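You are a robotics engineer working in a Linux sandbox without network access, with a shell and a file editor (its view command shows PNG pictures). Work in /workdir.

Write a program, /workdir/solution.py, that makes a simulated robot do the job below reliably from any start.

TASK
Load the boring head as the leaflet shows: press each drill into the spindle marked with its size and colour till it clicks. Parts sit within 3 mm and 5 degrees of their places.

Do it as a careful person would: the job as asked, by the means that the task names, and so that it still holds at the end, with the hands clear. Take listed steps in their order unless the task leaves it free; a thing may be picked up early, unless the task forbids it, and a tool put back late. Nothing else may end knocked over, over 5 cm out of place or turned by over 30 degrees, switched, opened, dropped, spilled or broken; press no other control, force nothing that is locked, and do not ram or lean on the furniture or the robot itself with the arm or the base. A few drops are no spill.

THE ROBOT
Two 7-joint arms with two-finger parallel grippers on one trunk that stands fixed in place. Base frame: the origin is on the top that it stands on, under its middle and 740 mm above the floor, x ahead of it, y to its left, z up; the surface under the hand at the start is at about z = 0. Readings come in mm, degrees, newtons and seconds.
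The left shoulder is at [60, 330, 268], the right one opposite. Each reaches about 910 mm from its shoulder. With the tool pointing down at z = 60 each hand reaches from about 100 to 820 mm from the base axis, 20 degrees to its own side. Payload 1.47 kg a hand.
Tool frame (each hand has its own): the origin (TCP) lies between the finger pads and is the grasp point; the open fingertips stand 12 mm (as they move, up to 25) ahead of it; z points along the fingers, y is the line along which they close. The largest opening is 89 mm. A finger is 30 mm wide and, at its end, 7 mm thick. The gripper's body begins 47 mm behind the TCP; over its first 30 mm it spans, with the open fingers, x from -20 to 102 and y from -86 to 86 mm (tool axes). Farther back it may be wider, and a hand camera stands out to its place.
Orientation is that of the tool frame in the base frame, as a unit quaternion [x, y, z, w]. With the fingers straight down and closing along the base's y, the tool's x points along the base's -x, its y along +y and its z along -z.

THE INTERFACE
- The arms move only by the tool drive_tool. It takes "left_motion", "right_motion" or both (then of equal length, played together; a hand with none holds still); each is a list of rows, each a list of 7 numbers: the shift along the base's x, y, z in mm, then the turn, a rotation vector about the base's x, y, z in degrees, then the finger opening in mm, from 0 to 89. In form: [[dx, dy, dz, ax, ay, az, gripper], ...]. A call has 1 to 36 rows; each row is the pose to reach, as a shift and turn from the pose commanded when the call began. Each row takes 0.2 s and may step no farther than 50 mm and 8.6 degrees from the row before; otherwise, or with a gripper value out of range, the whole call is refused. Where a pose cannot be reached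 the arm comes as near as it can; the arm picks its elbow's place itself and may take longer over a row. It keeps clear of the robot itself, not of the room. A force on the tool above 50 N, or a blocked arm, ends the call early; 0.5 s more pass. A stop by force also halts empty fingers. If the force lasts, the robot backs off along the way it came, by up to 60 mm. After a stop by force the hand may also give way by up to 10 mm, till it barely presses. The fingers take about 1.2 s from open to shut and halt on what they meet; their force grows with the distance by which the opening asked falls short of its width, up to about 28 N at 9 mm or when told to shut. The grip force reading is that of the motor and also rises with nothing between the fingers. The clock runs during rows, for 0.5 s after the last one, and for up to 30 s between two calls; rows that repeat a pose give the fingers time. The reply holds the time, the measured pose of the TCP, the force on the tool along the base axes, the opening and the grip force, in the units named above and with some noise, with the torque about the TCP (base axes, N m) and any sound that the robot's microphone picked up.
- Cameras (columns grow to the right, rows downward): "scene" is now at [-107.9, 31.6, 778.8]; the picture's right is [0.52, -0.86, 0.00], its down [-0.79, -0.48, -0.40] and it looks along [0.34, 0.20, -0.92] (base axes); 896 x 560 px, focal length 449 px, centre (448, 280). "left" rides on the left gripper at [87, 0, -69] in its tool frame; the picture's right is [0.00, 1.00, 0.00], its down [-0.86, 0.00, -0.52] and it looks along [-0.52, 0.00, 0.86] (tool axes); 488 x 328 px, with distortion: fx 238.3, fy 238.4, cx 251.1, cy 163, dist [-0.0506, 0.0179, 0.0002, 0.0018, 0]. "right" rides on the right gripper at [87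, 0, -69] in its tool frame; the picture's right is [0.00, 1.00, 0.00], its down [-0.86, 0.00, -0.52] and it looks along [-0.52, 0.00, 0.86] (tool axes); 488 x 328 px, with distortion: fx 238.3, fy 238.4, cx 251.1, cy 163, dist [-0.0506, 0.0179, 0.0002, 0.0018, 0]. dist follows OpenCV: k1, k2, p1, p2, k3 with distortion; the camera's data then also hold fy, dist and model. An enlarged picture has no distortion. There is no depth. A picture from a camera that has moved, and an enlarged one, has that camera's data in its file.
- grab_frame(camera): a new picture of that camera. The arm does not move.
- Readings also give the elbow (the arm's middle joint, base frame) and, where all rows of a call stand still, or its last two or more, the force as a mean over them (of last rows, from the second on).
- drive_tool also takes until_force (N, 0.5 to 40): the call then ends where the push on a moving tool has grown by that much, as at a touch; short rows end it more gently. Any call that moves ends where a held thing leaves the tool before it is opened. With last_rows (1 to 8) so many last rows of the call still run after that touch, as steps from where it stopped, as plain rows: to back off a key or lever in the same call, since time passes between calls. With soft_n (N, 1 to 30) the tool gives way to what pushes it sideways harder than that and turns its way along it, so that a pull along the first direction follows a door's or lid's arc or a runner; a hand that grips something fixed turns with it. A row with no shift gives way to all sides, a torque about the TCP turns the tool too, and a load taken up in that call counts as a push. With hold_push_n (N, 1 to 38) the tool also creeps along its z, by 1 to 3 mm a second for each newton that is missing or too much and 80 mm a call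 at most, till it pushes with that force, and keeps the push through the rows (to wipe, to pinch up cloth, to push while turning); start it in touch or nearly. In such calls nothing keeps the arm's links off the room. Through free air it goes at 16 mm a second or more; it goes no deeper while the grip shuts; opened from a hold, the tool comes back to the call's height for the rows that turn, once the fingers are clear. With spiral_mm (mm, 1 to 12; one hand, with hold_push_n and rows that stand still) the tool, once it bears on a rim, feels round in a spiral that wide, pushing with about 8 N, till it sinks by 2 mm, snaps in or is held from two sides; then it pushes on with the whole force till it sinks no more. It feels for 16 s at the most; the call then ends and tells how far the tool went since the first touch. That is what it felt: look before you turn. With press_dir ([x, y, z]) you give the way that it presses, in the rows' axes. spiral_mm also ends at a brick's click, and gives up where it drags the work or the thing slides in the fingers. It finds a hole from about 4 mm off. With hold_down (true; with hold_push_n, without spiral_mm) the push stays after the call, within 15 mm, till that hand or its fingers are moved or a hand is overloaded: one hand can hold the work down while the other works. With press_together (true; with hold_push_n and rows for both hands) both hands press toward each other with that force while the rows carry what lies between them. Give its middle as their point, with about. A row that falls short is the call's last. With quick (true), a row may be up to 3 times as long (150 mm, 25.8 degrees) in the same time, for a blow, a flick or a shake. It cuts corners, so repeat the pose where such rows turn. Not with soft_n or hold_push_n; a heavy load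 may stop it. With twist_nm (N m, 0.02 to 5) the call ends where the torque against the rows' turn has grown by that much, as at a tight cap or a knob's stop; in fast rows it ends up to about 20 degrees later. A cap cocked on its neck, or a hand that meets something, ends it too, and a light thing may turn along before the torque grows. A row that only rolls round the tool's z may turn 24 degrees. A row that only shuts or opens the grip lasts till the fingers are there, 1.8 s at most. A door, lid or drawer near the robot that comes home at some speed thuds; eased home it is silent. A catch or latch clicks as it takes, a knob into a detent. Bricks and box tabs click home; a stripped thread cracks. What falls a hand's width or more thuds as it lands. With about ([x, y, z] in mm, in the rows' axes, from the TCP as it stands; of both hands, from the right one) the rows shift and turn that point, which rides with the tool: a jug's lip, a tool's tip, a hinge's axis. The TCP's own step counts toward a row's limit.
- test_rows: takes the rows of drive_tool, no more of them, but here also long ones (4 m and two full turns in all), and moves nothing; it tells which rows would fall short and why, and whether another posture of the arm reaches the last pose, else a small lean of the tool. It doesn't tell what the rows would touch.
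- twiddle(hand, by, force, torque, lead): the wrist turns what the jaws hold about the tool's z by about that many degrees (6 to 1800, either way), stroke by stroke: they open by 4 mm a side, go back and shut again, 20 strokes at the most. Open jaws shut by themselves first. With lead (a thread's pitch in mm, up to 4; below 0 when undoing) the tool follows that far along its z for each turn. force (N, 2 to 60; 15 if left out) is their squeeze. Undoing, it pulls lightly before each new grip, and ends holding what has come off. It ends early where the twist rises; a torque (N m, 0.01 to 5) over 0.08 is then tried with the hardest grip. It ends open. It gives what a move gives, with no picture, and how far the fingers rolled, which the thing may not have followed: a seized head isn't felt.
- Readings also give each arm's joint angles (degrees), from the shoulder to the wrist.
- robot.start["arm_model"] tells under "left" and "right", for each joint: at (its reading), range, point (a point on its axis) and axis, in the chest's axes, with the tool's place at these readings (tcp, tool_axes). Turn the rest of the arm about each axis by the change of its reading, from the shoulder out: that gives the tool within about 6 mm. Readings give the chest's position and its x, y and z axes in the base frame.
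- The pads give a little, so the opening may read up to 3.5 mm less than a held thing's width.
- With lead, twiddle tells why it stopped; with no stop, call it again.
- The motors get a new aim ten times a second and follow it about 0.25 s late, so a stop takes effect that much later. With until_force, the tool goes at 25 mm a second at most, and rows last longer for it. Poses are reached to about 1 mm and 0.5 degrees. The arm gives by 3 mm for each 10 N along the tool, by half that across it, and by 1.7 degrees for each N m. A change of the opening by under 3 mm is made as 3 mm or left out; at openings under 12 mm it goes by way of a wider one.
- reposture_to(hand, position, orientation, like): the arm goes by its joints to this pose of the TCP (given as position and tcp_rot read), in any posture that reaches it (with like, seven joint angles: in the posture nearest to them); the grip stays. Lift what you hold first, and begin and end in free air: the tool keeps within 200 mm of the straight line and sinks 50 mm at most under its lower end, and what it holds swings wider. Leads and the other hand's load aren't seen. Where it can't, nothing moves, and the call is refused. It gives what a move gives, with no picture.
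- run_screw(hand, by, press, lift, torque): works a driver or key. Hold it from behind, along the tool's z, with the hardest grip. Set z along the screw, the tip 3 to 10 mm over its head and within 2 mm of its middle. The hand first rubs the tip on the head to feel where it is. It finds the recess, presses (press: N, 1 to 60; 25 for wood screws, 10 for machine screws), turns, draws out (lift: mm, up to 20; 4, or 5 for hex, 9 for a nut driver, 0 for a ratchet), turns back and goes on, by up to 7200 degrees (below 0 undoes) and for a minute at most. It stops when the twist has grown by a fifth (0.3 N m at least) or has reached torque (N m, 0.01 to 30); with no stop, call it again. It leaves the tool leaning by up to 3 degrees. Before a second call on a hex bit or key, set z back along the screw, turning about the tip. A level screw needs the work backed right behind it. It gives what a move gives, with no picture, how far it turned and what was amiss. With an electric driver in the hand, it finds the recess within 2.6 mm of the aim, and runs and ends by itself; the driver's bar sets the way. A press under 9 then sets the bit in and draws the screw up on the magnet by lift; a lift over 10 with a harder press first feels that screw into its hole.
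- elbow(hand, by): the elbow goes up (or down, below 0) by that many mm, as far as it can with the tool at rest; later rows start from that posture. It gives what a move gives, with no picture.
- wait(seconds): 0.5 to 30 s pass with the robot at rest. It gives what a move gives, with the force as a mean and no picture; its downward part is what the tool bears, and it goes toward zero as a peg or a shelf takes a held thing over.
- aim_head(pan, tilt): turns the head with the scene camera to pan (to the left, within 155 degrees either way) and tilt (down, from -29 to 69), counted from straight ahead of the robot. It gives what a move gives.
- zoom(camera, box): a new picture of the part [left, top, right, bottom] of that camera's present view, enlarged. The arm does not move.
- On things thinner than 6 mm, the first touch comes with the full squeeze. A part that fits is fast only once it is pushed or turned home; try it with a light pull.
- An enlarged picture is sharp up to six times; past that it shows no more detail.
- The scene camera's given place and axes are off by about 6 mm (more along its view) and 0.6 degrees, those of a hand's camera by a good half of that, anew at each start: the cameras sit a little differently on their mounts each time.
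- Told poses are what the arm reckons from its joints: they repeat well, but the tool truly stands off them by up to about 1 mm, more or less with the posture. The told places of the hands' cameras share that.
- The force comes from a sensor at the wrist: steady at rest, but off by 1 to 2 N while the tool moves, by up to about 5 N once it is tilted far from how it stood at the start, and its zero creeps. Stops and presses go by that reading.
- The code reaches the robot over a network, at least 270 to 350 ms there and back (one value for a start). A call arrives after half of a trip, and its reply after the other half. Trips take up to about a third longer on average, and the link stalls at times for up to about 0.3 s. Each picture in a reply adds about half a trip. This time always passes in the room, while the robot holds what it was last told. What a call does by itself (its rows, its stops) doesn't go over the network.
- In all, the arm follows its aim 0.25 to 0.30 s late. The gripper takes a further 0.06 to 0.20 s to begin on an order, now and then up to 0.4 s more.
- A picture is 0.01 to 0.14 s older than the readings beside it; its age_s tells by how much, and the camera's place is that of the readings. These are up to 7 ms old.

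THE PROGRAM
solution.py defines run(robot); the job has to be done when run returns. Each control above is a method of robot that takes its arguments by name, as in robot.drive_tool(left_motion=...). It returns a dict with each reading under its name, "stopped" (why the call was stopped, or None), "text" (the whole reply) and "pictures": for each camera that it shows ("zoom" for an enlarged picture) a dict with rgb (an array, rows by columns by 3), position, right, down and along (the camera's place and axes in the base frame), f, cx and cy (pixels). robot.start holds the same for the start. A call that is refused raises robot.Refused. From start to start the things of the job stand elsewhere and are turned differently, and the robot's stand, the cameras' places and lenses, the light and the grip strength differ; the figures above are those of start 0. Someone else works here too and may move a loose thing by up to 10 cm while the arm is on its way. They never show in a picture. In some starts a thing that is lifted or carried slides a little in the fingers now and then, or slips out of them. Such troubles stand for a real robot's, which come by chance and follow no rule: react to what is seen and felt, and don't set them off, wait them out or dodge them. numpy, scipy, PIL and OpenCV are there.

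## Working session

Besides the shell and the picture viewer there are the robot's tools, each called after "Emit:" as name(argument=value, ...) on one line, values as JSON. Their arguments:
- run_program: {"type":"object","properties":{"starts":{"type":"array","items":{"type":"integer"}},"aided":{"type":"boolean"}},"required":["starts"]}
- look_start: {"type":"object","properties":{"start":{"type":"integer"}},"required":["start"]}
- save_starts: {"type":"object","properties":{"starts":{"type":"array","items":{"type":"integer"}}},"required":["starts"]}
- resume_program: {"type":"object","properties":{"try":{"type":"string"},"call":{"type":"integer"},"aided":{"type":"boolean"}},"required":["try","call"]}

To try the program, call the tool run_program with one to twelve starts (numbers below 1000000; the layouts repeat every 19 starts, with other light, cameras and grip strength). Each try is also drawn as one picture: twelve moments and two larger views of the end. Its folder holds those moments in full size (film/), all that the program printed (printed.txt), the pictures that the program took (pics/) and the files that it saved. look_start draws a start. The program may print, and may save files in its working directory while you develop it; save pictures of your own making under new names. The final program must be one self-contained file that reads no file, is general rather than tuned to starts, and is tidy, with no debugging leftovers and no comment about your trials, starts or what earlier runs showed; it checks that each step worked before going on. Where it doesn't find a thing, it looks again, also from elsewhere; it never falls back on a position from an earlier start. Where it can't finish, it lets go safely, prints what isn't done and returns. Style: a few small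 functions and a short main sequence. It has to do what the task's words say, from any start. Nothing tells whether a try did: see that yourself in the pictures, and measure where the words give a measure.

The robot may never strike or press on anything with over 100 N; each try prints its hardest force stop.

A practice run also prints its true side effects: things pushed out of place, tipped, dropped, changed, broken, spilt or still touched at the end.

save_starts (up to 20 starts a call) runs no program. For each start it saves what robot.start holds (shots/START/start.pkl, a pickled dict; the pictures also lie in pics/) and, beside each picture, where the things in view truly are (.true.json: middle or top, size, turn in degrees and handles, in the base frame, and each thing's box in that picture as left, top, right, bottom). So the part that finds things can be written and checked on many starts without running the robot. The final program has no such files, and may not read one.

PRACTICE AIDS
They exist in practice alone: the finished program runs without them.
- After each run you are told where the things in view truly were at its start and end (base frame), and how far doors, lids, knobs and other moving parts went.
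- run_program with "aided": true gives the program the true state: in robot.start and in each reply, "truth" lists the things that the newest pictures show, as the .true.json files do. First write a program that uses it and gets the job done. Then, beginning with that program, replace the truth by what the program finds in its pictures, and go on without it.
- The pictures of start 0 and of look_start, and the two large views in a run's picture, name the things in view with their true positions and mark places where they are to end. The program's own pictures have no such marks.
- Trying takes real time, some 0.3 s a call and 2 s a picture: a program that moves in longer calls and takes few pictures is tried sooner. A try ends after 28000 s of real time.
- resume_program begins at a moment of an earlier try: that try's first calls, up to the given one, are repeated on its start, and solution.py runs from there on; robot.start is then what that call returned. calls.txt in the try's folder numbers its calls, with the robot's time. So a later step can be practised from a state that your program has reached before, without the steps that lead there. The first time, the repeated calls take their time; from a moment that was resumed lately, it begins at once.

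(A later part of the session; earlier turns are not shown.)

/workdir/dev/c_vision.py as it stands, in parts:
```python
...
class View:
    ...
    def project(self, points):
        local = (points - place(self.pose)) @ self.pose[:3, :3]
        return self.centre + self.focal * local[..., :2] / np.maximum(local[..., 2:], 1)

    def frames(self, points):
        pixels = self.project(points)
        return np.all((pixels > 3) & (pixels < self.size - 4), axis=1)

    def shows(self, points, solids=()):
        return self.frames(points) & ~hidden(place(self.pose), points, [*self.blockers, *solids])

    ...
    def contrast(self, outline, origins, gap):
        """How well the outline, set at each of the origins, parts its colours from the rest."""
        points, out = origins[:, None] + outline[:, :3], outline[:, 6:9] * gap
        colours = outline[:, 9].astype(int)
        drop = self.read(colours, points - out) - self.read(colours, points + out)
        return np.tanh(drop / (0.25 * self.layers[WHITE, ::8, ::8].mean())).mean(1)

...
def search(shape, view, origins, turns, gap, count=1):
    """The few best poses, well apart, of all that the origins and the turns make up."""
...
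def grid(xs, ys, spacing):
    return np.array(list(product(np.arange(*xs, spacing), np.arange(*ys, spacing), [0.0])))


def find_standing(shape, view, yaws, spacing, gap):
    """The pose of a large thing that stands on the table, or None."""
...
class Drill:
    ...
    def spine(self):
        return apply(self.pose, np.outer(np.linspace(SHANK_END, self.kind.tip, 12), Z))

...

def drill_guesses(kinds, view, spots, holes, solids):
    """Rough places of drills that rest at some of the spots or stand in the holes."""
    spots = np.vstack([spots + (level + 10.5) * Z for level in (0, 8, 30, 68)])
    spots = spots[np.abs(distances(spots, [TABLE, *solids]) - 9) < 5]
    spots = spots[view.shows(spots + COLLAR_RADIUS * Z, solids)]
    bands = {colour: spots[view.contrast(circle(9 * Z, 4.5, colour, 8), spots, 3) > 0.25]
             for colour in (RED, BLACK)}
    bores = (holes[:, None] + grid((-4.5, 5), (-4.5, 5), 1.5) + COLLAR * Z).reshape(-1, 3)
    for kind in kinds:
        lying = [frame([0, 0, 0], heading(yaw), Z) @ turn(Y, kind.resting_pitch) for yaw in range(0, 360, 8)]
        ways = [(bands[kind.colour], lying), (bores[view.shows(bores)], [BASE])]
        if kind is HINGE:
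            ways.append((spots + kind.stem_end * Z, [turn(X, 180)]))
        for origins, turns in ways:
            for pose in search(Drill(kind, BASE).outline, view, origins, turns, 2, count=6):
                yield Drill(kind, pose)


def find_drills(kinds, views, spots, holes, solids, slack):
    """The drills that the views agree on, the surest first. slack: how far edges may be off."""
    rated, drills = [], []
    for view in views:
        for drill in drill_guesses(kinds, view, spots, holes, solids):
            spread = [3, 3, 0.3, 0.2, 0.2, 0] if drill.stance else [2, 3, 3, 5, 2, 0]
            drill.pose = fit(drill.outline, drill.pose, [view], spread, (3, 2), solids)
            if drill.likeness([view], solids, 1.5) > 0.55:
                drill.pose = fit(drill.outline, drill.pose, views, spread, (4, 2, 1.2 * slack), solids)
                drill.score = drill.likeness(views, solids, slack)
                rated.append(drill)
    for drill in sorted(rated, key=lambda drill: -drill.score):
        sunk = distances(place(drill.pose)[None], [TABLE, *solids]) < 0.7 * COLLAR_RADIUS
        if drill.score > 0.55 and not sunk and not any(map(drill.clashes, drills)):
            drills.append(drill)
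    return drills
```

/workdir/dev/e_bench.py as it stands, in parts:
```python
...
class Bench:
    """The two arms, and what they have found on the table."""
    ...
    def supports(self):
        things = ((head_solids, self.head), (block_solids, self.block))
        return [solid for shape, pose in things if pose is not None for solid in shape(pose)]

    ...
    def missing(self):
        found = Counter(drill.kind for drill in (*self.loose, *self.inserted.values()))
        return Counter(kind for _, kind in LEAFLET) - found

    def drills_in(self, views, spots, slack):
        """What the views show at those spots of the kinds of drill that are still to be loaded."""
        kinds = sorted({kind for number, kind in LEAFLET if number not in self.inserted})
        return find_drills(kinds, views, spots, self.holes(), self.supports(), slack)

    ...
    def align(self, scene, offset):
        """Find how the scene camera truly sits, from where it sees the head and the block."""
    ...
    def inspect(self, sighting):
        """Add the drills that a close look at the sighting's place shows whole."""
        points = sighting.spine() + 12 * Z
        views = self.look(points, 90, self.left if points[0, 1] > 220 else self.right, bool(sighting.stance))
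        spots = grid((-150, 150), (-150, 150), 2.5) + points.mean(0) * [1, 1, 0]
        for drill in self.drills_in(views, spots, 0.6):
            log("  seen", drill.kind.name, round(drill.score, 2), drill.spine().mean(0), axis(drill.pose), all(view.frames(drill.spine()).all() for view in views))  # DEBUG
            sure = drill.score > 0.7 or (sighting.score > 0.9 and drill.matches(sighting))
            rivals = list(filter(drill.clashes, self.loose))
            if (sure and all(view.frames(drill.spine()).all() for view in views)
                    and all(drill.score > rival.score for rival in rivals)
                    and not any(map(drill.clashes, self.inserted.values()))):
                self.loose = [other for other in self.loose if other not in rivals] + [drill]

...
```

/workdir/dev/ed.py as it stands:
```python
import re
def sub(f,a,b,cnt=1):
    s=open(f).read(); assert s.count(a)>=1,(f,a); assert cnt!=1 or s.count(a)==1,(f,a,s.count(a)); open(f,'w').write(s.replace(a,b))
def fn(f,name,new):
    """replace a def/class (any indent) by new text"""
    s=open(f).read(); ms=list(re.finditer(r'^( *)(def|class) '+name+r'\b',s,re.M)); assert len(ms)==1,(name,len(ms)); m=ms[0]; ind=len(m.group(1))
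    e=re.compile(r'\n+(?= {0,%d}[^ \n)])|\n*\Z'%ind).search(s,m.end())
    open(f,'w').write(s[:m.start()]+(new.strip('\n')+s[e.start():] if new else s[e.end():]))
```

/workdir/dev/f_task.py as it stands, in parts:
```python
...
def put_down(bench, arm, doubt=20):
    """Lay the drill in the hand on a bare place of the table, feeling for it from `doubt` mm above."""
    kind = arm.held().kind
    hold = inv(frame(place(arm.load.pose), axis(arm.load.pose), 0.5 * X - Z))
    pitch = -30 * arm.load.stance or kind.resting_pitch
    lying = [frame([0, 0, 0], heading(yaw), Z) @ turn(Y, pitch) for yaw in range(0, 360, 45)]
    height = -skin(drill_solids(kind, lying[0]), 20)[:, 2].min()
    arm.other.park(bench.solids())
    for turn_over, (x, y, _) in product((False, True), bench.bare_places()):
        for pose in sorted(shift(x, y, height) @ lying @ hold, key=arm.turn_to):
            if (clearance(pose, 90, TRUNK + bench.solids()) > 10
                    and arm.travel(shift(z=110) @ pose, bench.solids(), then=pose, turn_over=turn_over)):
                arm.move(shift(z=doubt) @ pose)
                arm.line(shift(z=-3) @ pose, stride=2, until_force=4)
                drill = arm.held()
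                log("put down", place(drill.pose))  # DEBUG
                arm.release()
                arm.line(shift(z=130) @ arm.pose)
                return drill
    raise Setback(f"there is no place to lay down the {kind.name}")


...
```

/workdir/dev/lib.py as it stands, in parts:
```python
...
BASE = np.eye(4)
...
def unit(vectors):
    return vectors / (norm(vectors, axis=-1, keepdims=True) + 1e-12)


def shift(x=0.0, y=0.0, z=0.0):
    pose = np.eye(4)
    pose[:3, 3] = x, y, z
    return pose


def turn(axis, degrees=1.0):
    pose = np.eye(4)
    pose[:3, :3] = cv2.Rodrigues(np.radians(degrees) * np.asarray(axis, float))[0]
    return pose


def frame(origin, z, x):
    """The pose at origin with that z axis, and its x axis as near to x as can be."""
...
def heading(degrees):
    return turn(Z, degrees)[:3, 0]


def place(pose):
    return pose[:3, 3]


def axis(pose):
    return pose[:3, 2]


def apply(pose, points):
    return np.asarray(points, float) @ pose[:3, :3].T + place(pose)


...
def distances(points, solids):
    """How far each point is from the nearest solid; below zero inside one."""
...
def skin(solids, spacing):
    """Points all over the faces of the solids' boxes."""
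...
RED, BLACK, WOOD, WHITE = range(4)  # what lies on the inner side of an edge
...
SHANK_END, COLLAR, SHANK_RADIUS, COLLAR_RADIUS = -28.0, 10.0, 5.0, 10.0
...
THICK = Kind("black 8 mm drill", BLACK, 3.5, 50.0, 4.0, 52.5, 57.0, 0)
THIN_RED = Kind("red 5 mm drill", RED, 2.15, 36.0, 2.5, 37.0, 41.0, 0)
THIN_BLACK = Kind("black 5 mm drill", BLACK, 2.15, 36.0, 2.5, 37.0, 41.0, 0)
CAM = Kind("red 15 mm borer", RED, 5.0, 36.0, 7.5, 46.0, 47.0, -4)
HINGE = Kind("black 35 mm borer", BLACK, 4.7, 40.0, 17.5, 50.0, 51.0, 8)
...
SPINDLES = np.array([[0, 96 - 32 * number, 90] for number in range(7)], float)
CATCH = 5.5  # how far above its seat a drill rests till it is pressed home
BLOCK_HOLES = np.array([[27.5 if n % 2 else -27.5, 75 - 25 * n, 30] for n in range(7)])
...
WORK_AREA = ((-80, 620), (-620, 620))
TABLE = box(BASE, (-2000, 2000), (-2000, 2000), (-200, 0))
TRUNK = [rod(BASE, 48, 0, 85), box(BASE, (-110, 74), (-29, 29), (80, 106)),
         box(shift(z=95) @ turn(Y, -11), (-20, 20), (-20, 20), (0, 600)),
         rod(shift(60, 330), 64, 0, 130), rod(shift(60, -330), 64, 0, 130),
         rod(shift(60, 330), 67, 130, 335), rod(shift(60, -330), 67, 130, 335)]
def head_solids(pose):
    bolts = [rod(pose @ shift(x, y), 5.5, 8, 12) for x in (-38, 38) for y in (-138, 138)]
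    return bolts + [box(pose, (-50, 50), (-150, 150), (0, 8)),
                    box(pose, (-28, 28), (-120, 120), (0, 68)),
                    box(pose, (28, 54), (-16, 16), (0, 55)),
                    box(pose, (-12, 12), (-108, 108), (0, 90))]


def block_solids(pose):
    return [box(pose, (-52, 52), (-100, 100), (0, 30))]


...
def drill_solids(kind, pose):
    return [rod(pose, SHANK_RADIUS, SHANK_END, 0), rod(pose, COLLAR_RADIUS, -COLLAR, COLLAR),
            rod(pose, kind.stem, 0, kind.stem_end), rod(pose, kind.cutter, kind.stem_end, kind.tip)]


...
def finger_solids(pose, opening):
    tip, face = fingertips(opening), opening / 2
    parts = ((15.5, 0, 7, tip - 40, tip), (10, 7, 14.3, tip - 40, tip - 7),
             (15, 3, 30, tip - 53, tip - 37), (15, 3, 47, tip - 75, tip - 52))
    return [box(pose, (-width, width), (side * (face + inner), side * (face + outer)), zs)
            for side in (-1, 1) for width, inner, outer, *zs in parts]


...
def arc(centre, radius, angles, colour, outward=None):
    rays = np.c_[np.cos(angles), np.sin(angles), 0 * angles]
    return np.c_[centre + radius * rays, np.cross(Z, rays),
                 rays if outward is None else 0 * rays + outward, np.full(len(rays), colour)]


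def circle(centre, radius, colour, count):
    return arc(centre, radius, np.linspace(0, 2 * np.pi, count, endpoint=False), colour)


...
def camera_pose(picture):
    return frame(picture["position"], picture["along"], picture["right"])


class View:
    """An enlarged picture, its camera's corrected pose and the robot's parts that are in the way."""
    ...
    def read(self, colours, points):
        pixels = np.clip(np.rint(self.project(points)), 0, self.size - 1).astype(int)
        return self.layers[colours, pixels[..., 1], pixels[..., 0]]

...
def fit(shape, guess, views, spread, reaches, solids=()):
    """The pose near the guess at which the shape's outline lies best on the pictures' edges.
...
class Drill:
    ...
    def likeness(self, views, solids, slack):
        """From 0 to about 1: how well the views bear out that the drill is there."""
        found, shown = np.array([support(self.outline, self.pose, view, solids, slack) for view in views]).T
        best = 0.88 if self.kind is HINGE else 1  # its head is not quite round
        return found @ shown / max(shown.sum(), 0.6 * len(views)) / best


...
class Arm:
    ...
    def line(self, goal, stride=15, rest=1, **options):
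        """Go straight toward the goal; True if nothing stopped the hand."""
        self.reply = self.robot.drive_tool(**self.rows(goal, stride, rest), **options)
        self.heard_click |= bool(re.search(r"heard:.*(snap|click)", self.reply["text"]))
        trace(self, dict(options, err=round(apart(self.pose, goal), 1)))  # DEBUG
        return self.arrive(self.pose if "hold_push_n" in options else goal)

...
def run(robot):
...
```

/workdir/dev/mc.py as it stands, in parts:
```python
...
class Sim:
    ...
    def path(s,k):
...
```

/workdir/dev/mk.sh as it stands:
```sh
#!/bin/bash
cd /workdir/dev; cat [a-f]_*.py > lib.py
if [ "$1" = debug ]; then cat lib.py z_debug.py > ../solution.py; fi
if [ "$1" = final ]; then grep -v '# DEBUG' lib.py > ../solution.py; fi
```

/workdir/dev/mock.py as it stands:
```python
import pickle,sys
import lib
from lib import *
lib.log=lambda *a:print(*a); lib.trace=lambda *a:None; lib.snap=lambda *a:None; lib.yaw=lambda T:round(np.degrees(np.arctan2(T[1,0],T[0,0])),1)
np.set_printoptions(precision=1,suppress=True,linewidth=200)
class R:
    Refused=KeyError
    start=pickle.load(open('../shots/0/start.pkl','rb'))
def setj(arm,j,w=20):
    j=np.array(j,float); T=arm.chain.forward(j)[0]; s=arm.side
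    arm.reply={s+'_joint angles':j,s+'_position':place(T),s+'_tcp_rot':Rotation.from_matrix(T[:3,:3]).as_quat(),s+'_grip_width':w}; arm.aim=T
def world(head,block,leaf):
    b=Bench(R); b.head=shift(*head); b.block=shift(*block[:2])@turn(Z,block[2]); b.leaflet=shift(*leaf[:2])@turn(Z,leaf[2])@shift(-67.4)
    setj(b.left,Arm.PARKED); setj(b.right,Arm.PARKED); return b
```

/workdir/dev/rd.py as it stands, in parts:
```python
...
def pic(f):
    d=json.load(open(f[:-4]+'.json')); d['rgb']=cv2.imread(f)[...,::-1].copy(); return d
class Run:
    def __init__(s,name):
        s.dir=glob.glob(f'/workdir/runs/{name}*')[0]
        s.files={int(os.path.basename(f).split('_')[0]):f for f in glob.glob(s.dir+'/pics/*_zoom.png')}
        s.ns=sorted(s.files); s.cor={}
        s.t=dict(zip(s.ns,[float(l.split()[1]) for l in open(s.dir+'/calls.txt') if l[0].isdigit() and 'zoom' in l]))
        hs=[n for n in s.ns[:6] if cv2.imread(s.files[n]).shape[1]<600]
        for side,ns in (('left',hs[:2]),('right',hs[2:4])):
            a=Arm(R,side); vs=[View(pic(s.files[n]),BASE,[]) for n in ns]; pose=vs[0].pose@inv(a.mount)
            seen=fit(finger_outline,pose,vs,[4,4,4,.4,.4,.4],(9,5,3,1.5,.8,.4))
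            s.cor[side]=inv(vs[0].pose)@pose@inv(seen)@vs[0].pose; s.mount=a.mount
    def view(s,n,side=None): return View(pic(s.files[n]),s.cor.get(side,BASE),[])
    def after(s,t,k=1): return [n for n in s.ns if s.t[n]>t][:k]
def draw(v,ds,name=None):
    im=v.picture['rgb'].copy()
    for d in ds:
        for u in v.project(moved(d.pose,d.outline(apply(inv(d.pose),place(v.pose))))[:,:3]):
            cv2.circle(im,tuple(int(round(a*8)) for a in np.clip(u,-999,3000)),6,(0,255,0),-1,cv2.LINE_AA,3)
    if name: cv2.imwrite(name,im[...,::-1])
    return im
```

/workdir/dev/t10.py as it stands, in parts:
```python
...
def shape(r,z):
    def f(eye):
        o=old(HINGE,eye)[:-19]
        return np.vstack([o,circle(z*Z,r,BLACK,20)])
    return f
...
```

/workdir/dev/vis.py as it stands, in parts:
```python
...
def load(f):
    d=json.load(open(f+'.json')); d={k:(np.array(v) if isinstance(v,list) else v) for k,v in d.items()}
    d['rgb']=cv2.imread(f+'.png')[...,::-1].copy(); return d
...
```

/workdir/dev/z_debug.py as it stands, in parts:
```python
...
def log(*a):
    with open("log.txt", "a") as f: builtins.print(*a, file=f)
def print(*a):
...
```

```bash
cd /workdir/dev && cat > ds.py <<'E'
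import os; os.environ['OMP_NUM_THREADS']='1'; os.environ['OPENBLAS_NUM_THREADS']='1'
from rd import *
cv2.setNumThreads(1)
KINDS=(THICK,THIN_RED,THIN_BLACK,CAM,HINGE)
def nums(l): return [float(x) for x in re.findall(r'-?\d+\.\d*',l)]
def pairs(name):
    r=Run(name); L=open(r.dir+'/log.txt').read().split('\n'); out=[]; head=block=None
    for i,l in enumerate(L):
        if l.startswith('head '): v=nums(l); head=shift(*v[:2])@turn(Z,v[3])
        if l.startswith('block '): v=nums(l); block=shift(*v[:2])@turn(Z,v[3])
        if l.startswith('    go ') and L[i+1].startswith('  seen'):
            _,side,t=l.split()[:3]; ns=r.after(float(t)-.01,2); j=i+1
            while L[j].startswith('  seen'): j+=1
            out.append(dict(run=name,ns=ns,files=[r.files[n] for n in ns],cor=r.cor[side],head=head,block=block,seen=L[i+1:j],t=float(t),mount=r.mount))
    return out
def views(p):
    vs=[]
    for f in p['files']:
        q=pic(f); vs.append(View(q,p['cor'],[*TRUNK,*finger_solids(camera_pose(q)@inv(p['mount']),89)]))
    return vs
def sup(p): return head_solids(p['head'])+block_solids(p['block'])
if __name__=='__main__':
    P=[]
    for d in sorted(glob.glob('../runs/02[456]_*')): P+=pairs(os.path.basename(d)+'/')
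    pickle.dump(P,open('pairs.pkl','wb')); print(len(P))
E
sed -i "s|s.dir=glob.glob(f'/workdir/runs/{name}\*')\[0\]|s.dir='/workdir/runs/'+name if name.endswith('/') else glob.glob(f'/workdir/runs/{name}*')[0]|" rd.py; python ds.py
cat > t16.py <<'E'
from ds import *
P=pickle.load(open('pairs.pkl','rb')); out=[]; done=set()
def dark(d,v,S):
    eye=apply(inv(d.pose),place(v.pose)); f=np.arctan2(eye[1],eye[0])
    def lum(z,r,a):
        p=apply(d.pose,arc(z*Z,r,f+a,0)[:,:3]); return np.median(v.read(WHITE,p))
    band=lum(0,10,np.linspace(-.9,.9,9))
    return [lum(45,15,s*np.linspace(.5,1,5))/band for s in (-1,1)]
for k,p in enumerate(P):
    for l in p['seen']:
        if 'black' not in l: continue
        v=nums(l); ax=unit(np.array(v[4:7])); kind=[q for q in KINDS if q.name in l][0]
        if abs(ax[2])>.8 or v[0]<.7: continue
        vs=views(p); key=(p['run'],*np.round(np.array(v[1:3])/8),*np.round(place(vs[0].pose)/10))
        if key in done: continue
        done.add(key); S=sup(p); o=np.array(v[1:4])-ax*(kind.tip-28)/2; res={}
        for q in (THICK,THIN_BLACK,HINGE):
            d=Drill(q,frame(o,ax,Z)); d.pose=fit(d.outline,d.pose,vs,[2,3,3,5,2,0],(4,2,.72),S); d.score=d.likeness(vs,S,.6); res[q]=d
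        out.append((k,kind,res,{q:[dark(res[q],w,S) for w in vs] for q in res},'True' in l))
pickle.dump(out,open('t16.pkl','wb')); print(len(out))
E
time python t16.py
```

```text
636
392
real	0m53.321s
user	0m52.065s
sys	0m0.664s
```

```bash
cd /workdir/dev && cat > t17.py <<'E'
from ds import *
P=pickle.load(open('pairs.pkl','rb')); O=pickle.load(open('t16.pkl','rb'))
im=np.full((700,1400,3),255,np.uint8); col={THICK:(255,0,0),HINGE:(0,0,255),THIN_BLACK:(0,160,0)}
for k,kind,res,dk,whole in O:
    f=np.mean(np.max(dk[kind],1)); s=res[HINGE].score-max(res[THICK].score,res[THIN_BLACK].score)
    cv2.circle(im,(int(f*250),int(350-s*600)),4,col[kind],-1 if whole else 1)
    if abs(s)<.07 or (f>1.7)==(kind==HINGE): print(k,P[k]['run'],kind.name[:8],whole,[round(res[q].score,2).item() for q in res],np.array(dk[kind]).ravel())
for x in range(6): cv2.line(im,(x*250,0),(x*250,700),(200,200,200))
cv2.imwrite('m0.png',im)
E
python t17.py
```

```text
14 024_start103/ black 35 True [0.79, 0.72, 1.1] [2.  0.8 1.8 0.7]
49 024_start108/ black 35 True [0.89, 0.67, 0.95] [0.9 2.  0.9 1.7]
53 024_start108/ black 35 True [0.84, 0.62, 1.0] [0.9 1.5 1.  2. ]
62 024_start87/ black 35 False [0.9, 0.67, 0.92] [0.9 1.8 0.9 1.9]
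66 024_start87/ black 5  True [0.51, 0.97, 0.59] [0.8 0.4 2.5 1.4]
66 024_start87/ black 35 False [0.73, 0.74, 0.8] [2.2 3.4 1.7 3.3]
69 024_start88/ black 35 True [0.88, 0.71, 0.99] [0.9 1.6 1.  2.6]
76 024_start88/ black 35 True [0.84, 0.62, 0.84] [1.  1.9 0.9 2.4]
77 024_start88/ black 35 False [0.87, 0.8, 0.91] [0.8 0.9 0.9 2.3]
80 024_start90/ black 35 True [0.83, 0.65, 1.0] [1.  1.7 0.9 1.8]
86 024_start90/ black 35 True [0.74, 0.62, 0.93] [0.9 1.9 1.  2.3]
88 024_start90/ black 35 True [0.8, 0.63, 1.02] [0.9 2.  0.9 1.6]
90 024_start90/ black 35 True [0.92, 0.66, 1.03] [1.  1.8 0.9 1.8]
97 024_start91/ black 5  True [0.56, 0.95, 0.6] [1.  0.9 1.  0.9]
101 024_start92/ black 35 True [0.74, 0.6, 0.8] [1.1 1.4 1.  1. ]
115 024_start93/ black 35 False [0.89, 0.82, 1.12] [3.4 2.1 0.7 2.8]
121 024_start94/ black 5  False [0.91, 0.98, 0.96] [3.5 3.  3.  2.9]
137 025_start118/ black 35 True [0.76, 0.76, 0.82] [0.8 1.6 0.6 1.3]
159 025_start121/ black 8  True [0.82, 0.7, 0.8] [0.9 1.5 1.1 1.7]
163 025_start121/ black 5  False [0.57, 0.71, 0.7] [2.5 0.8 2.4 0.9]
164 025_start121/ black 8  True [0.84, 0.68, 0.81] [1.  2.5 1.2 1.8]
165 025_start121/ black 8  True [0.82, 0.68, 0.76] [1.1 2.7 1.1 1.6]
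166 025_start121/ black 8  True [0.8, 0.66, 0.8] [1.  2.2 1.2 1.9]
167 025_start121/ black 8  True [0.81, 0.66, 0.79] [1.1 2.1 1.2 1.8]
172 025_start121/ black 8  True [0.73, 0.69, 0.73] [1.1 2.2 1.2 1.6]
173 025_start121/ black 8  True [0.82, 0.61, 0.81] [1.  2.2 1.1 1.7]
180 025_start122/ black 5  True [0.35, 0.69, 0.44] [1.4 1.5 1.4 0.3]
190 025_start124/ black 35 True [0.77, 0.75, 0.86] [2.2 1.  2.6 0.9]
191 025_start126/ black 35 True [0.91, 0.71, 0.93] [0.8 2.4 0.9 1.7]
196 025_start126/ black 35 True [0.87, 0.7, 0.97] [0.9 1.9 0.9 1.6]
197 025_start127/ black 35 True [0.77, 0.62, 0.99] [0.9 1.5 1.  2.1]
201 025_start127/ black 35 True [0.74, 0.58, 0.9] [1.  1.9 1.  3.5]
202 025_start127/ black 35 True [0.73, 0.66, 0.8] [1.  4.1 1.  4. ]
211 025_start129/ black 5  True [0.52, 0.92, 0.54] [1.  0.9 1.  0.9]
233 026_start0/ black 35 True [0.87, 0.72, 1.09] [1.  2.  0.8 2.2]
237 026_start0/ black 8  True [0.84, 0.71, 0.77] [1.3 2.6 1.4 2.7]
238 026_start0/ black 8  True [0.79, 0.7, 0.68] [1.6 0.8 1.6 1.3]
240 026_start0/ black 8  True [0.83, 0.72, 0.73] [1.3 1.1 1.1 1.2]
242 026_start0/ black 35 False [0.81, 0.65, 0.96] [0.9 2.2 3.4 4. ]
242 026_start0/ black 8  True [0.86, 0.69, 0.74] [1.  1.3 1.2 1.3]
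243 026_start0/ black 35 True [0.77, 0.7, 0.97] [1.  2.  0.9 1.6]
244 026_start0/ black 8  True [0.88, 0.69, 0.72] [1.  1.2 1.1 1.3]
244 026_start0/ black 35 False [0.82, 0.62, 0.86] [0.9 2.1 3.2 3.7]
245 026_start0/ black 35 True [0.83, 0.6, 1.05] [1.  2.4 1.  1.5]
246 026_start0/ black 8  True [0.82, 0.71, 0.73] [1.5 1.2 1.3 1.2]
247 026_start0/ black 8  True [0.8, 0.71, 0.72] [1.5 1.2 1.2 1.2]
254 026_start0/ black 35 True [0.86, 0.71, 1.02] [1.  2.  0.9 1.4]
263 026_start1/ black 8  True [0.75, 0.62, 0.69] [1.1 2.5 1.  2.3]
275 026_start11/ black 35 True [0.85, 0.62, 1.1] [0.9 2.1 0.8 1.4]
276 026_start11/ black 35 False [0.89, 0.67, 0.95] [0.9 1.8 0.9 2. ]
282 026_start11/ black 35 True [0.65, 0.71, 0.79] [0.7 0.7 3.8 3.7]
283 026_start11/ black 8  False [0.84, 0.65, 0.85] [1.3 1.8 0.9 1.5]
284 026_start11/ black 8  True [0.74, 0.64, 0.74] [1.2 1.2 1.  1.1]
285 026_start11/ black 5  True [0.75, 0.79, 0.81] [3.2 3.3 3.6 3.7]
286 026_start11/ black 8  False [0.81, 0.81, 0.81] [1.9 2.6 1.4 2.4]
286 026_start11/ black 8  True [0.78, 0.61, 0.65] [1.  1.1 0.9 1.3]
287 026_start11/ black 5  False [0.93, 1.0, 1.0] [2.7 0.9 2.6 1.3]
287 026_start11/ black 35 True [0.78, 0.66, 0.77] [1.1 1.4 0.9 1.3]
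288 026_start11/ black 8  True [0.76, 0.66, 0.72] [1.2 1.3 1.  1.2]
289 026_start11/ black 35 True [0.82, 0.66, 1.08] [0.8 2.  0.8 1.6]
290 026_start11/ black 5  True [0.75, 0.75, 0.79] [3.1 2.7 3.4 3.5]
291 026_start11/ black 8  True [0.75, 0.68, 0.76] [1.5 1.3 1.3 1.3]
292 026_start11/ black 35 True [0.9, 0.73, 0.91] [1.6 2.  1.1 2.2]
294 026_start11/ black 35 False [0.76, 0.67, 0.81] [1.3 1.4 1.2 1.1]
296 026_start11/ black 35 True [0.76, 0.64, 0.79] [1.2 1.5 1.1 1.2]
297 026_start11/ black 8  False [0.9, 0.79, 0.92] [0.8 1.2 0.4 1.3]
298 026_start11/ black 35 True [0.77, 0.71, 0.83] [1.  1.3 1.1 1.4]
299 026_start11/ black 8  True [0.78, 0.68, 0.8] [1.3 1.3 1.3 1.4]
301 026_start11/ black 8  True [0.73, 0.59, 0.7] [1.1 1.2 1.  1.4]
306 026_start11/ black 35 True [0.76, 0.69, 0.8] [1.1 1.4 1.2 1.3]
307 026_start11/ black 8  True [0.78, 0.64, 0.75] [1.  1.1 0.9 1.4]
309 026_start11/ black 8  True [0.78, 0.65, 0.62] [1.  1.2 0.9 1.3]
312 026_start11/ black 5  True [0.75, 0.75, 0.76] [3.3 3.4 3.5 3.5]
313 026_start11/ black 35 False [0.79, 0.76, 0.81] [1.9 1.4 1.9 1.4]
314 026_start11/ black 8  True [0.83, 0.67, 0.82] [1.8 1.3 1.2 1.4]
319 026_start13/ black 35 True [0.84, 0.66, 0.9] [0.9 2.1 1.  1.7]
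337 026_start14/ black 35 True [0.86, 0.69, 1.0] [0.9 1.5 0.9 2. ]
346 026_start14/ black 5  True [0.7, 0.91, 0.72] [1.8 2.  0.7 0.9]
361 026_start16/ black 35 True [0.77, 0.58, 0.82] [1.  1.3 1.1 1.3]
362 026_start16/ black 35 True [0.76, 0.62, 0.79] [1.  1.3 1.  1.2]
370 026_start16/ black 35 True [0.73, 0.64, 0.83] [1.1 2.1 1.1 1.4]
372 026_start16/ black 35 True [0.8, 0.61, 0.82] [1.1 2.3 1.1 1.4]
374 026_start16/ black 35 True [0.76, 0.62, 0.8] [1.1 2.  1.  1.3]
392 026_start16/ black 35 True [0.74, 0.57, 0.81] [1.1 2.  1.1 1.3]
394 026_start16/ black 35 True [0.79, 0.61, 0.79] [1.1 1.7 1.1 1.2]
402 026_start16/ black 35 True [0.79, 0.66, 0.79] [1.1 1.7 1.1 1.2]
403 026_start16/ black 35 True [0.78, 0.63, 0.83] [1.  1.3 1.  1.2]
415 026_start2/ black 35 True [0.81, 0.72, 0.98] [2.3 0.9 2.  0.9]
419 026_start2/ black 35 False [0.78, 0.63, 0.91] [2.5 0.9 1.8 0.9]
475 026_start3/ black 35 True [0.87, 0.65, 1.04] [0.8 2.1 0.7 1.6]
478 026_start3/ black 35 False [0.67, 0.64, 0.81] [0.4 1.2 1.9 2.5]
493 026_start3/ black 35 True [0.81, 0.73, 1.02] [0.8 2.1 0.8 1.5]
496 026_start4/ black 35 True [0.79, 0.72, 0.82] [0.7 1.6 0.6 1.3]
500 026_start4/ black 35 False [0.78, 0.65, 0.84] [0.8 1.6 0.8 2.2]
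509 026_start5/ black 35 True [0.74, 0.77, 0.76] [0.9 1.3 1.2 1.3]
511 026_start5/ black 35 True [0.67, 0.56, 0.81] [1.3 2.5 2.5 2.1]
512 026_start5/ black 5  True [0.7, 0.85, 0.66] [0.3 0.9 0.8 1.2]
512 026_start5/ black 5  True [0.67, 0.7, 0.73] [2.1 4.4 1.8 2.7]
517 026_start5/ black 35 True [0.71, 0.75, 0.81] [0.4 1.2 0.7 1. ]
518 026_start5/ black 35 False [0.59, 0.77, 0.78] [0.5 1.1 0.8 1.1]
522 026_start5/ black 35 True [0.62, 0.8, 0.73] [0.6 1.  1.  1. ]
529 026_start5/ black 35 True [0.69, 0.8, 0.84] [0.5 1.5 0.6 1. ]
535 026_start7/ black 8  True [0.79, 0.62, 0.78] [1.  1.7 1.  1.7]
537 026_start7/ black 8  False [0.82, 0.65, 0.72] [0.7 1.4 1.  1.1]
538 026_start7/ black 8  False [0.78, 0.79, 0.83] [2.1 1.4 2.3 1.1]
539 026_start7/ black 35 True [0.76, 0.57, 0.78] [1.  2.3 1.  1.9]
541 026_start7/ black 35 False [0.78, 0.69, 0.78] [0.9 0.4 2.1 1.2]
543 026_start7/ black 8  True [0.76, 0.57, 0.75] [1.  1.7 1.1 2. ]
544 026_start7/ black 5  False [0.88, 0.85, 0.84] [1.5 1.4 2.1 1.2]
550 026_start7/ black 8  True [0.71, 0.6, 0.73] [1.1 1.6 1.1 1.5]
551 026_start7/ black 8  True [0.68, 0.66, 0.68] [1.  1.5 1.2 1.7]
554 026_start7/ black 35 False [0.85, 0.81, 0.84] [0.8 1.4 2.  1.1]
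558 026_start7/ black 35 False [0.78, 0.69, 0.77] [1.9 0.4 2.1 1.1]
576 026_start7/ black 35 False [0.86, 0.82, 0.87] [0.7 1.3 1.9 1.2]
582 026_start7/ black 35 False [0.77, 0.65, 0.77] [0.9 1.5 0.7 0.4]
588 026_start7/ black 5  False [0.79, 0.79, 0.84] [2.2 1.3 2.2 1.3]
589 026_start7/ black 8  True [0.78, 0.65, 0.76] [1.  1.7 1.1 1.8]
597 026_start7/ black 35 False [0.8, 0.78, 0.86] [2.  1.3 2.1 1.2]
612 026_start9/ black 5  True [0.67, 0.93, 0.78] [1.3 1.7 1.3 1.5]
612 026_start9/ black 35 False [0.71, 0.71, 0.72] [1.6 2.  2.1 2.4]
615 026_start9/ black 5  True [0.61, 0.83, 0.76] [1.3 1.5 2.2 1.5]
616 026_start9/ black 8  True [0.93, 0.69, 0.87] [1.  2.7 1.1 1. ]
616 026_start9/ black 5  True [0.59, 0.87, 0.69] [1.2 1.6 1.8 1.6]
617 026_start9/ black 8  True [0.9, 0.68, 0.84] [0.8 2.1 0.9 2.8]
617 026_start9/ black 5  True [0.59, 0.89, 0.69] [1.4 1.7 1.5 1.6]
619 026_start9/ black 35 False [0.91, 0.8, 0.91] [0.8 2.4 1.1 2.5]
626 026_start9/ black 5  False [0.78, 0.85, 0.8] [2.3 1.2 2.2 1.4]
```

View /workdir/dev/m0.png

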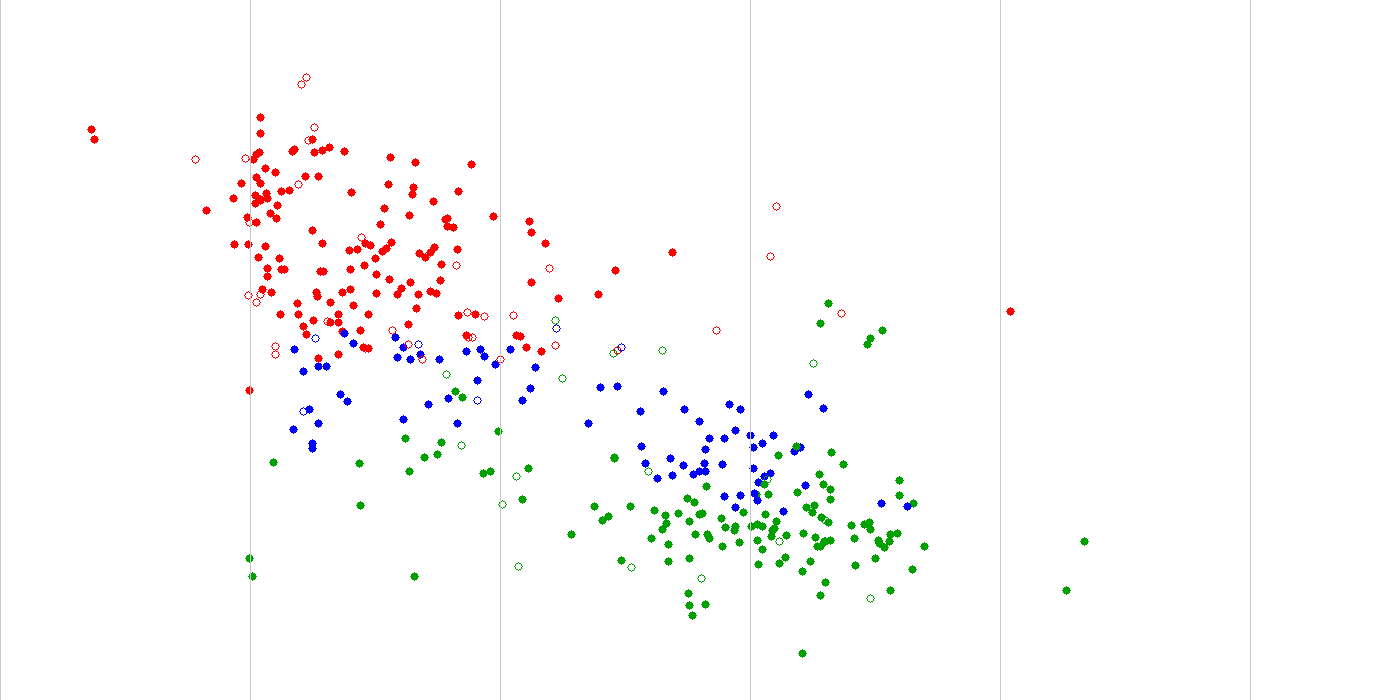

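```bash
cd /workdir/dev && cat > /tmp/e.py <<'E'
from ed import *
fn('c_vision.py','drill_guesses','''
def lying(pitches, step):
    """The turns of a drill that lies at one of the pitches, pointing all round in such steps."""
    return [frame([0, 0, 0], heading(yaw), Z) @ turn(Y, pitch) for pitch in pitches for yaw in range(0, 360, step)]


def drill_guesses(kinds, view, spots, holes, solids):
    """Rough places of drills that lie at some of the spots, lean on the solids or stand in the holes."""
    spots = np.vstack([spots + (level + 10.5) * Z for level in (0, 8, 30, 68, 90)])
    spots = spots[np.abs(distances(spots, [TABLE, *solids]) - 9) < 5]
    spots = spots[view.shows(spots + COLLAR_RADIUS * Z, solids)]
    bands = {colour: spots[view.contrast(circle(9 * Z, 4.5, colour, 8), spots, 3) > 0.25]
             for colour in (RED, BLACK)}
    bores = (holes[:, None] + grid((-4.5, 5), (-4.5, 5), 1.5) + COLLAR * Z).reshape(-1, 3)
    for kind in kinds:
        collars = bands[kind.colour]
        ways = [(collars, lying([kind.resting_pitch], 8), 6), (bores[view.shows(bores)], [BASE], 6),
                (collars[distances(collars, solids) < 30], lying([-25, 25, 50], 12), 3)]
        if kind is HINGE:
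            ways.append((spots + kind.stem_end * Z, [turn(X, 180)], 3))
        for origins, turns, count in ways:
            for pose in search(Drill(kind, BASE).outline, view, origins, turns, 2, count):
                yield Drill(kind, pose)
''')
sub('c_vision.py','def find_drills(kinds, views, spots, holes, solids, slack):','def find_drills(favour, views, spots, holes, solids, slack):')
sub('c_vision.py','''the surest first. slack: how far edges may be off."""''','''the surest first.

    favour tells the kinds to look for and the lead that each gets; slack, how far edges may be off.
    """''')
sub('c_vision.py','in drill_guesses(kinds, view','in drill_guesses(favour, view')
sub('c_vision.py','key=lambda drill: -drill.score):','key=lambda drill: -drill.score - favour[drill.kind]):')
fn('e_bench.py','drills_in','''
    def drills_in(self, views, spots, slack, expected=None):
        """What the views show of the kinds still to be loaded; in doubt, a missing or the expected one."""
        favour = {kind: 0.11 * (kind in self.missing()) + 0.05 * (kind is expected)
                  for number, kind in LEAFLET if number not in self.inserted}
        return find_drills(favour, views, spots, self.holes(), self.supports(), slack)
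''')
sub('e_bench.py','self.drills_in(views, spots, 0.6)','self.drills_in(views, spots, 0.6, sighting.kind)')
sub('e_bench.py','drill.score > rival.score for','drill.score > rival.score + 0.1 for')
sub('f_task.py','''    pitch = -30 * arm.load.stance or kind.resting_pitch
    lying = [frame([0, 0, 0], heading(yaw), Z) @ turn(Y, pitch) for yaw in range(0, 360, 45)]
    height = -skin(drill_solids(kind, lying[0]), 20)[:, 2].min()''','''    turns = lying([-30 * arm.load.stance or kind.resting_pitch], 45)
    height = -skin(drill_solids(kind, turns[0]), 20)[:, 2].min()''')
sub('f_task.py','@ lying @ hold','@ turns @ hold')
E
PYTHONPATH=. python /tmp/e.py && ./mk.sh && cat > t18.py <<'E'
from ds import *
import time
P=pickle.load(open('pairs.pkl','rb')); F={k:0 for k in KINDS}
def holes(p): 
    free=apply(p['head'],SPINDLES); return np.vstack([apply(p['block'],BLOCK_HOLES),free,free+CATCH*Z])
def spots(vs):
    v=vs[0]; ray=v.pose[:3,:3]@np.r_[(v.size/2-v.centre)/v.focal,1]; c=place(v.pose)+ray*(22-place(v.pose)[2])/ray[2]
    return grid((-150,150),(-150,150),2.5)+c*[1,1,0]
def show(ds,vs): return [(d.kind.name[:8],round(float(d.score),2),d.spine().mean(0).round().tolist(),axis(d.pose).round(1).tolist()) for d in ds if all(v.frames(d.spine()).all() for v in vs)]
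if __name__=='__main__':
  ims=[]
  for k in (537,538,541,544,554,576):
    p=P[k]; vs=views(p); t=time.time(); ds=find_drills(F,vs,spots(vs),holes(p),sup(p),.6); print(k,round(time.time()-t,1),show(ds,vs)); ims.append(draw(vs[0],ds))
  for name,t0 in (('026_start7/',237),('026_start16/',925)):
    r=Run(name); n=[n for n in r.ns if r.t[n]>t0 and cv2.imread(r.files[n]).shape[1]>600][0]; p=[p for p in P if p['run']==name][0]
    b=Bench(R); b.head,b.block=p['head'],p['block']; v=View(pic(r.files[n]),BASE,TRUNK); bl=find_standing(block_outline,v,range(-90,90,6),8,8); b.align(v,place(bl)-place(b.block)); v=View(pic(r.files[n]),b.correction,TRUNK)
    t=time.time(); ds=b.drills_in([v],grid(*WORK_AREA,3),1.2); print(round(time.time()-t,1),show(ds,[v])); im=draw(v,ds); c=v.project(place(p['head'])-[0,80,0]).astype(int); ims.append(cv2.resize(im[c[1]-90:c[1]+74,c[0]-122:c[0]+122],None,fx=2,fy=2))
  ims.append(0*ims[0]); cv2.imwrite('m0.png',np.vstack([np.hstack(ims[i:i+3]) for i in (0,3,6)])[...,::-1])
E
python t18.py
```

```text
537 12.0 [('red 5 mm', 1.0, [316.0, 65.0, 11.0], [-1.0, 0.1, -0.0]), ('black 5 ', 0.61, [267.0, 104.0, 36.0], [-0.6, 0.7, -0.4]), ('black 5 ', 0.59, [283.0, 73.0, 43.0], [0.9, -0.1, -0.4])]
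538 11.7 [('red 5 mm', 1.0, [315.0, 66.0, 11.0], [-1.0, 0.1, 0.0]), ('black 5 ', 0.6, [284.0, 73.0, 39.0], [0.9, -0.0, -0.4])]
541 12.8 [('red 5 mm', 1.0, [315.0, 65.0, 10.0], [-1.0, 0.1, 0.0]), ('black 5 ', 0.59, [284.0, 73.0, 40.0], [0.9, -0.0, -0.4]), ('black 5 ', 0.59, [266.0, 105.0, 36.0], [-0.6, 0.7, -0.4])]
544 10.9 [('red 5 mm', 1.0, [315.0, 66.0, 11.0], [-1.0, 0.1, -0.0]), ('black 5 ', 0.65, [266.0, 104.0, 35.0], [-0.6, 0.7, -0.5]), ('black 5 ', 0.56, [287.0, 37.0, 24.0], [0.3, -0.9, -0.4]), ('black 5 ', 0.55, [284.0, 73.0, 42.0], [0.9, -0.1, -0.4])]
554 10.1 [('red 5 mm', 1.0, [315.0, 65.0, 11.0], [-1.0, 0.1, -0.0]), ('black 5 ', 0.63, [266.0, 104.0, 37.0], [-0.6, 0.7, -0.4]), ('black 5 ', 0.58, [284.0, 73.0, 42.0], [0.9, -0.1, -0.4])]
576 10.1 [('red 5 mm', 1.0, [315.0, 65.0, 10.0], [-1.0, 0.1, 0.0]), ('black 5 ', 0.63, [266.0, 105.0, 36.0], [-0.6, 0.7, -0.4]), ('black 5 ', 0.59, [283.0, 73.0, 39.0], [0.9, -0.1, -0.4]), ('black 5 ', 0.56, [287.0, 36.0, 23.0], [0.3, -0.9, -0.4])]
9.7 [('black 5 ', 1.0, [276.0, 106.0, 17.0], [-0.7, 0.5, -0.4]), ('red 5 mm', 1.0, [103.0, -84.0, 12.0], [-1.0, 0.1, 0.0]), ('black 5 ', 1.0, [266.0, 103.0, 37.0], [-0.7, 0.5, -0.4]), ('black 35', 0.99, [293.0, -14.0, 10.0], [0.2, -1.0, 0.1]), ('black 5 ', 0.98, [106.0, 6.0, 11.0], [-0.5, 0.8, 0.0]), ('red 15 m', 0.96, [295.0, -134.0, 10.0], [-0.9, 0.3, -0.0]), ('red 5 mm', 0.95, [314.0, 65.0, 11.0], [-1.0, 0.1, 0.0]), ('black 35', 0.85, [280.0, -13.0, 36.0], [0.3, -1.0, 0.0]), ('black 35', 0.69, [470.0, 19.0, 39.0], [-0.0, -0.0, -1.0]), ('black 8 ', 0.67, [214.0, 311.0, 102.0], [-0.0, 1.0, 0.1]), ('black 8 ', 0.66, [470.0, 46.0, 11.0], [0.9, 0.3, 0.0]), ('black 35', 0.61, [488.0, -58.0, 11.0], [0.1, 1.0, 0.1]), ('black 35', 0.61, [220.0, 254.0, 102.0], [-0.9, -0.4, 0.1]), ('red 5 mm',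 0.56, [595.0, 550.0, 10.0], [0.3, 1.0, 0.0]), ('black 35', 0.56, [470.0, 117.0, 10.0], [1.0, -0.2, 0.1])]
9.4 [('black 35', 1.02, [347.0, -18.0, 12.0], [0.0, -1.0, 0.1]), ('red 15 m', 0.99, [285.0, -244.0, 9.0], [-0.9, -0.5, -0.0]), ('red 5 mm', 0.99, [281.0, 192.0, 99.0], [1.0, 0.2, 0.1]), ('black 35', 0.96, [333.0, -17.0, 38.0], [0.1, -1.0, 0.1]), ('black 8 ', 0.91, [268.0, 284.0, 120.0], [0.0, -0.0, 1.0]), ('red 5 mm', 0.89, [267.0, 252.0, 112.0], [0.0, 0.0, 1.0]), ('black 35', 0.82, [478.0, 70.0, 11.0], [-0.9, -0.3, 0.2]), ('black 8 ', 0.81, [271.0, 157.0, 115.0], [0.0, -0.0, 1.0]), ('black 5 ', 0.8, [485.0, 127.0, 10.0], [1.0, 0.0, -0.0]), ('black 5 ', 0.75, [443.0, -45.0, 11.0], [-0.1, 1.0, -0.0]), ('black 8 ', 0.72, [466.0, -42.0, 10.0], [0.2, 1.0, -0.1]), ('black 8 ', 0.69, [285.0, 183.0, 72.0], [-0.9, 0.1, -0.4]), ('black 8 ', 0.67, [454.0, 48.0, 10.0], [-0.1, 1.0, -0.0]), ('black 5 ', 0.65, [246.0, 141.0, 106.0], [-0.6, 0.2, 0.8]), ('black 5 ', 0.63, [578.0, 380.0, 9.0], [1.0, 0.3, -0.0]), ('black 8 ', 0.61, [274.0, 179.0, 94.0], [-0.9, 0.2, -0.4]), ('black 8 ', 0.55, [572.0, 277.0, 10.0], [-0.1, 1.0, -0.1])]Traceback (most recent call last):
  File "/workdir/dev/t18.py", line 18, in <module>
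    ims.append(0*ims[0]); cv2.imwrite('m0.png',np.vstack([np.hstack(ims[i:i+3]) for i in (0,3,6)])[...,::-1])
                                                          ~~~~~~~~~^^^^^^^^^^^^
    return _nx.concatenate(arrs, 1, dtype=dtype, casting=casting)
           ~~~~~~~~~~~~~~~^^^^^^^^^^^^^^^^^^^^^^^^^^^^^^^^^^^^^^^
ValueError: all the input array dimensions except for the concatenation axis must match exactly, but along dimension 0, the array at index 0 has size 328 and the array at index 2 has size 327
```

View /workdir/dev/m0.png

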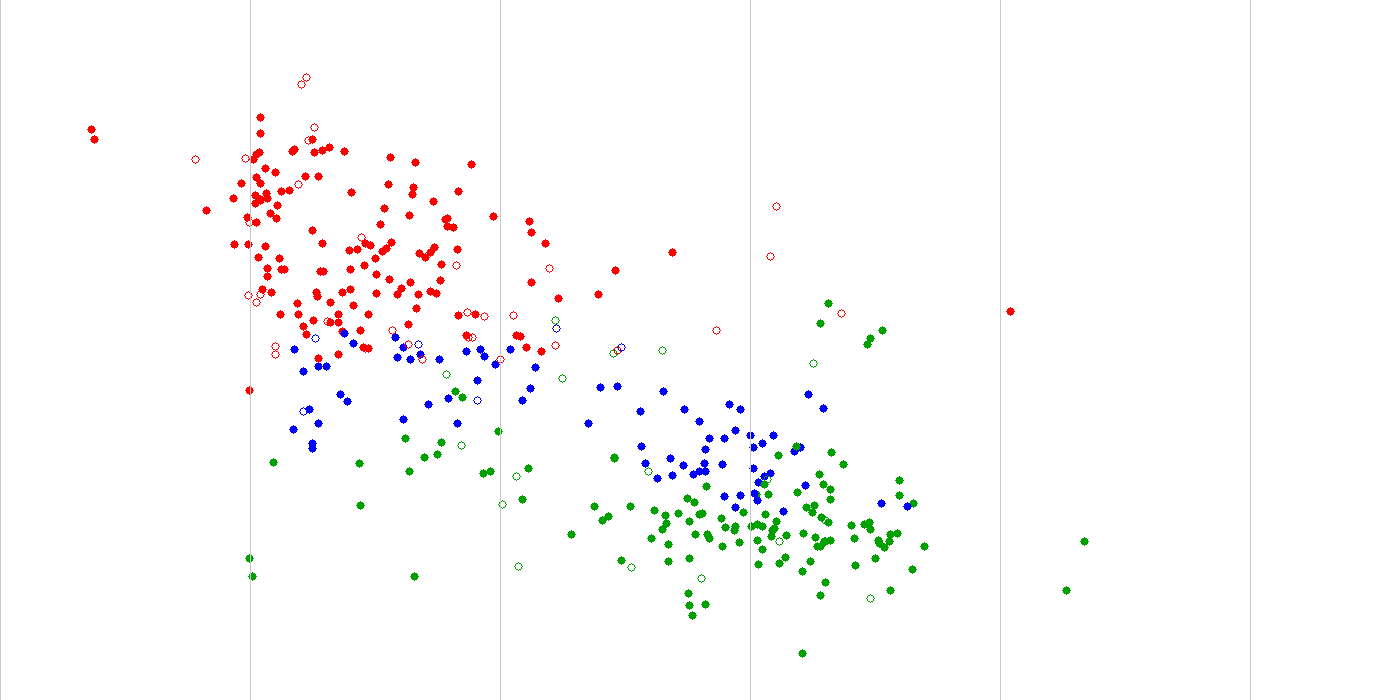

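```bash
cd /workdir/dev && cat > t19.py <<'E'
from t18 import *
ims=[]
for k in (537,554):
    for v in views(P[k]): ims.append(cv2.resize(v.picture['rgb'],(732,492)))
cv2.imwrite('m1.png',np.vstack([np.hstack(ims[i:i+2]) for i in (0,2)])[...,::-1])
import cProfile,pstats
p=P[537]; vs=views(p); cProfile.run('find_drills(F,vs,spots(vs),holes(p),sup(p),.6)','/tmp/p'); pstats.Stats('/tmp/p').sort_stats('cumtime').print_stats(10)
for pitch in (-20,-35,-50,-60):
    d=Drill(THICK,frame([265,106,33],heading(128),Z)@turn(Y,pitch)@shift(z=-14.5)); d.pose=fit(d.outline,d.pose,vs,[2,3,3,5,2,0],(4,2,.72),sup(p)); print(place(d.pose),axis(d.pose),d.likeness(vs,sup(p),.6))
E
python t19.py | cut -c1-150
```

```text
Sun Jan  3 12:39:07 2027    /tmp/p

         3768962 function calls (3767541 primitive calls) in 16.957 seconds

   Ordered by: cumulative time
   List reduced from 267 to 10 due to restriction <10>

   ncalls  tottime  percall  cumtime  percall filename:lineno(function)
        1    0.000    0.000   16.957   16.957 {built-in method builtins.exec}
        1    0.000    0.000   16.957   16.957 <string>:1(<module>)
        1    0.003    0.003   16.952   16.952 /workdir/dev/lib.py:496(find_drills)
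       94    0.006    0.000   12.866    0.137 /workdir/dev/lib.py:477(drill_guesses)
       32    0.036    0.001   12.269    0.383 /workdir/dev/lib.py:407(search)
     1366    1.915    0.001    9.955    0.007 /workdir/dev/lib.py:342(contrast)
     2732    1.631    0.001    7.834    0.003 /workdir/dev/lib.py:338(read)
    17320    4.911    0.000    4.923    0.000 /workdir/dev/lib.py:327(project)
      119    0.005    0.000    3.393    0.029 /workdir/dev/lib.py:377(fit)
     1854    0.006    0.000    3.009    0.002 /workdir/dev/lib.py:453(outline)


[271.   99.1  39.2] [-0.6  0.7 -0.4] 0.4865674376487732
[272.3  98.2  42.5] [-0.5  0.5 -0.7] 0.8499508798122406
[272.5  98.2  43.4] [-0.5  0.5 -0.7] 0.8481328785419464
[273.2  97.8  45.4] [-0.5  0.4 -0.8] 0.7302154004573822
```

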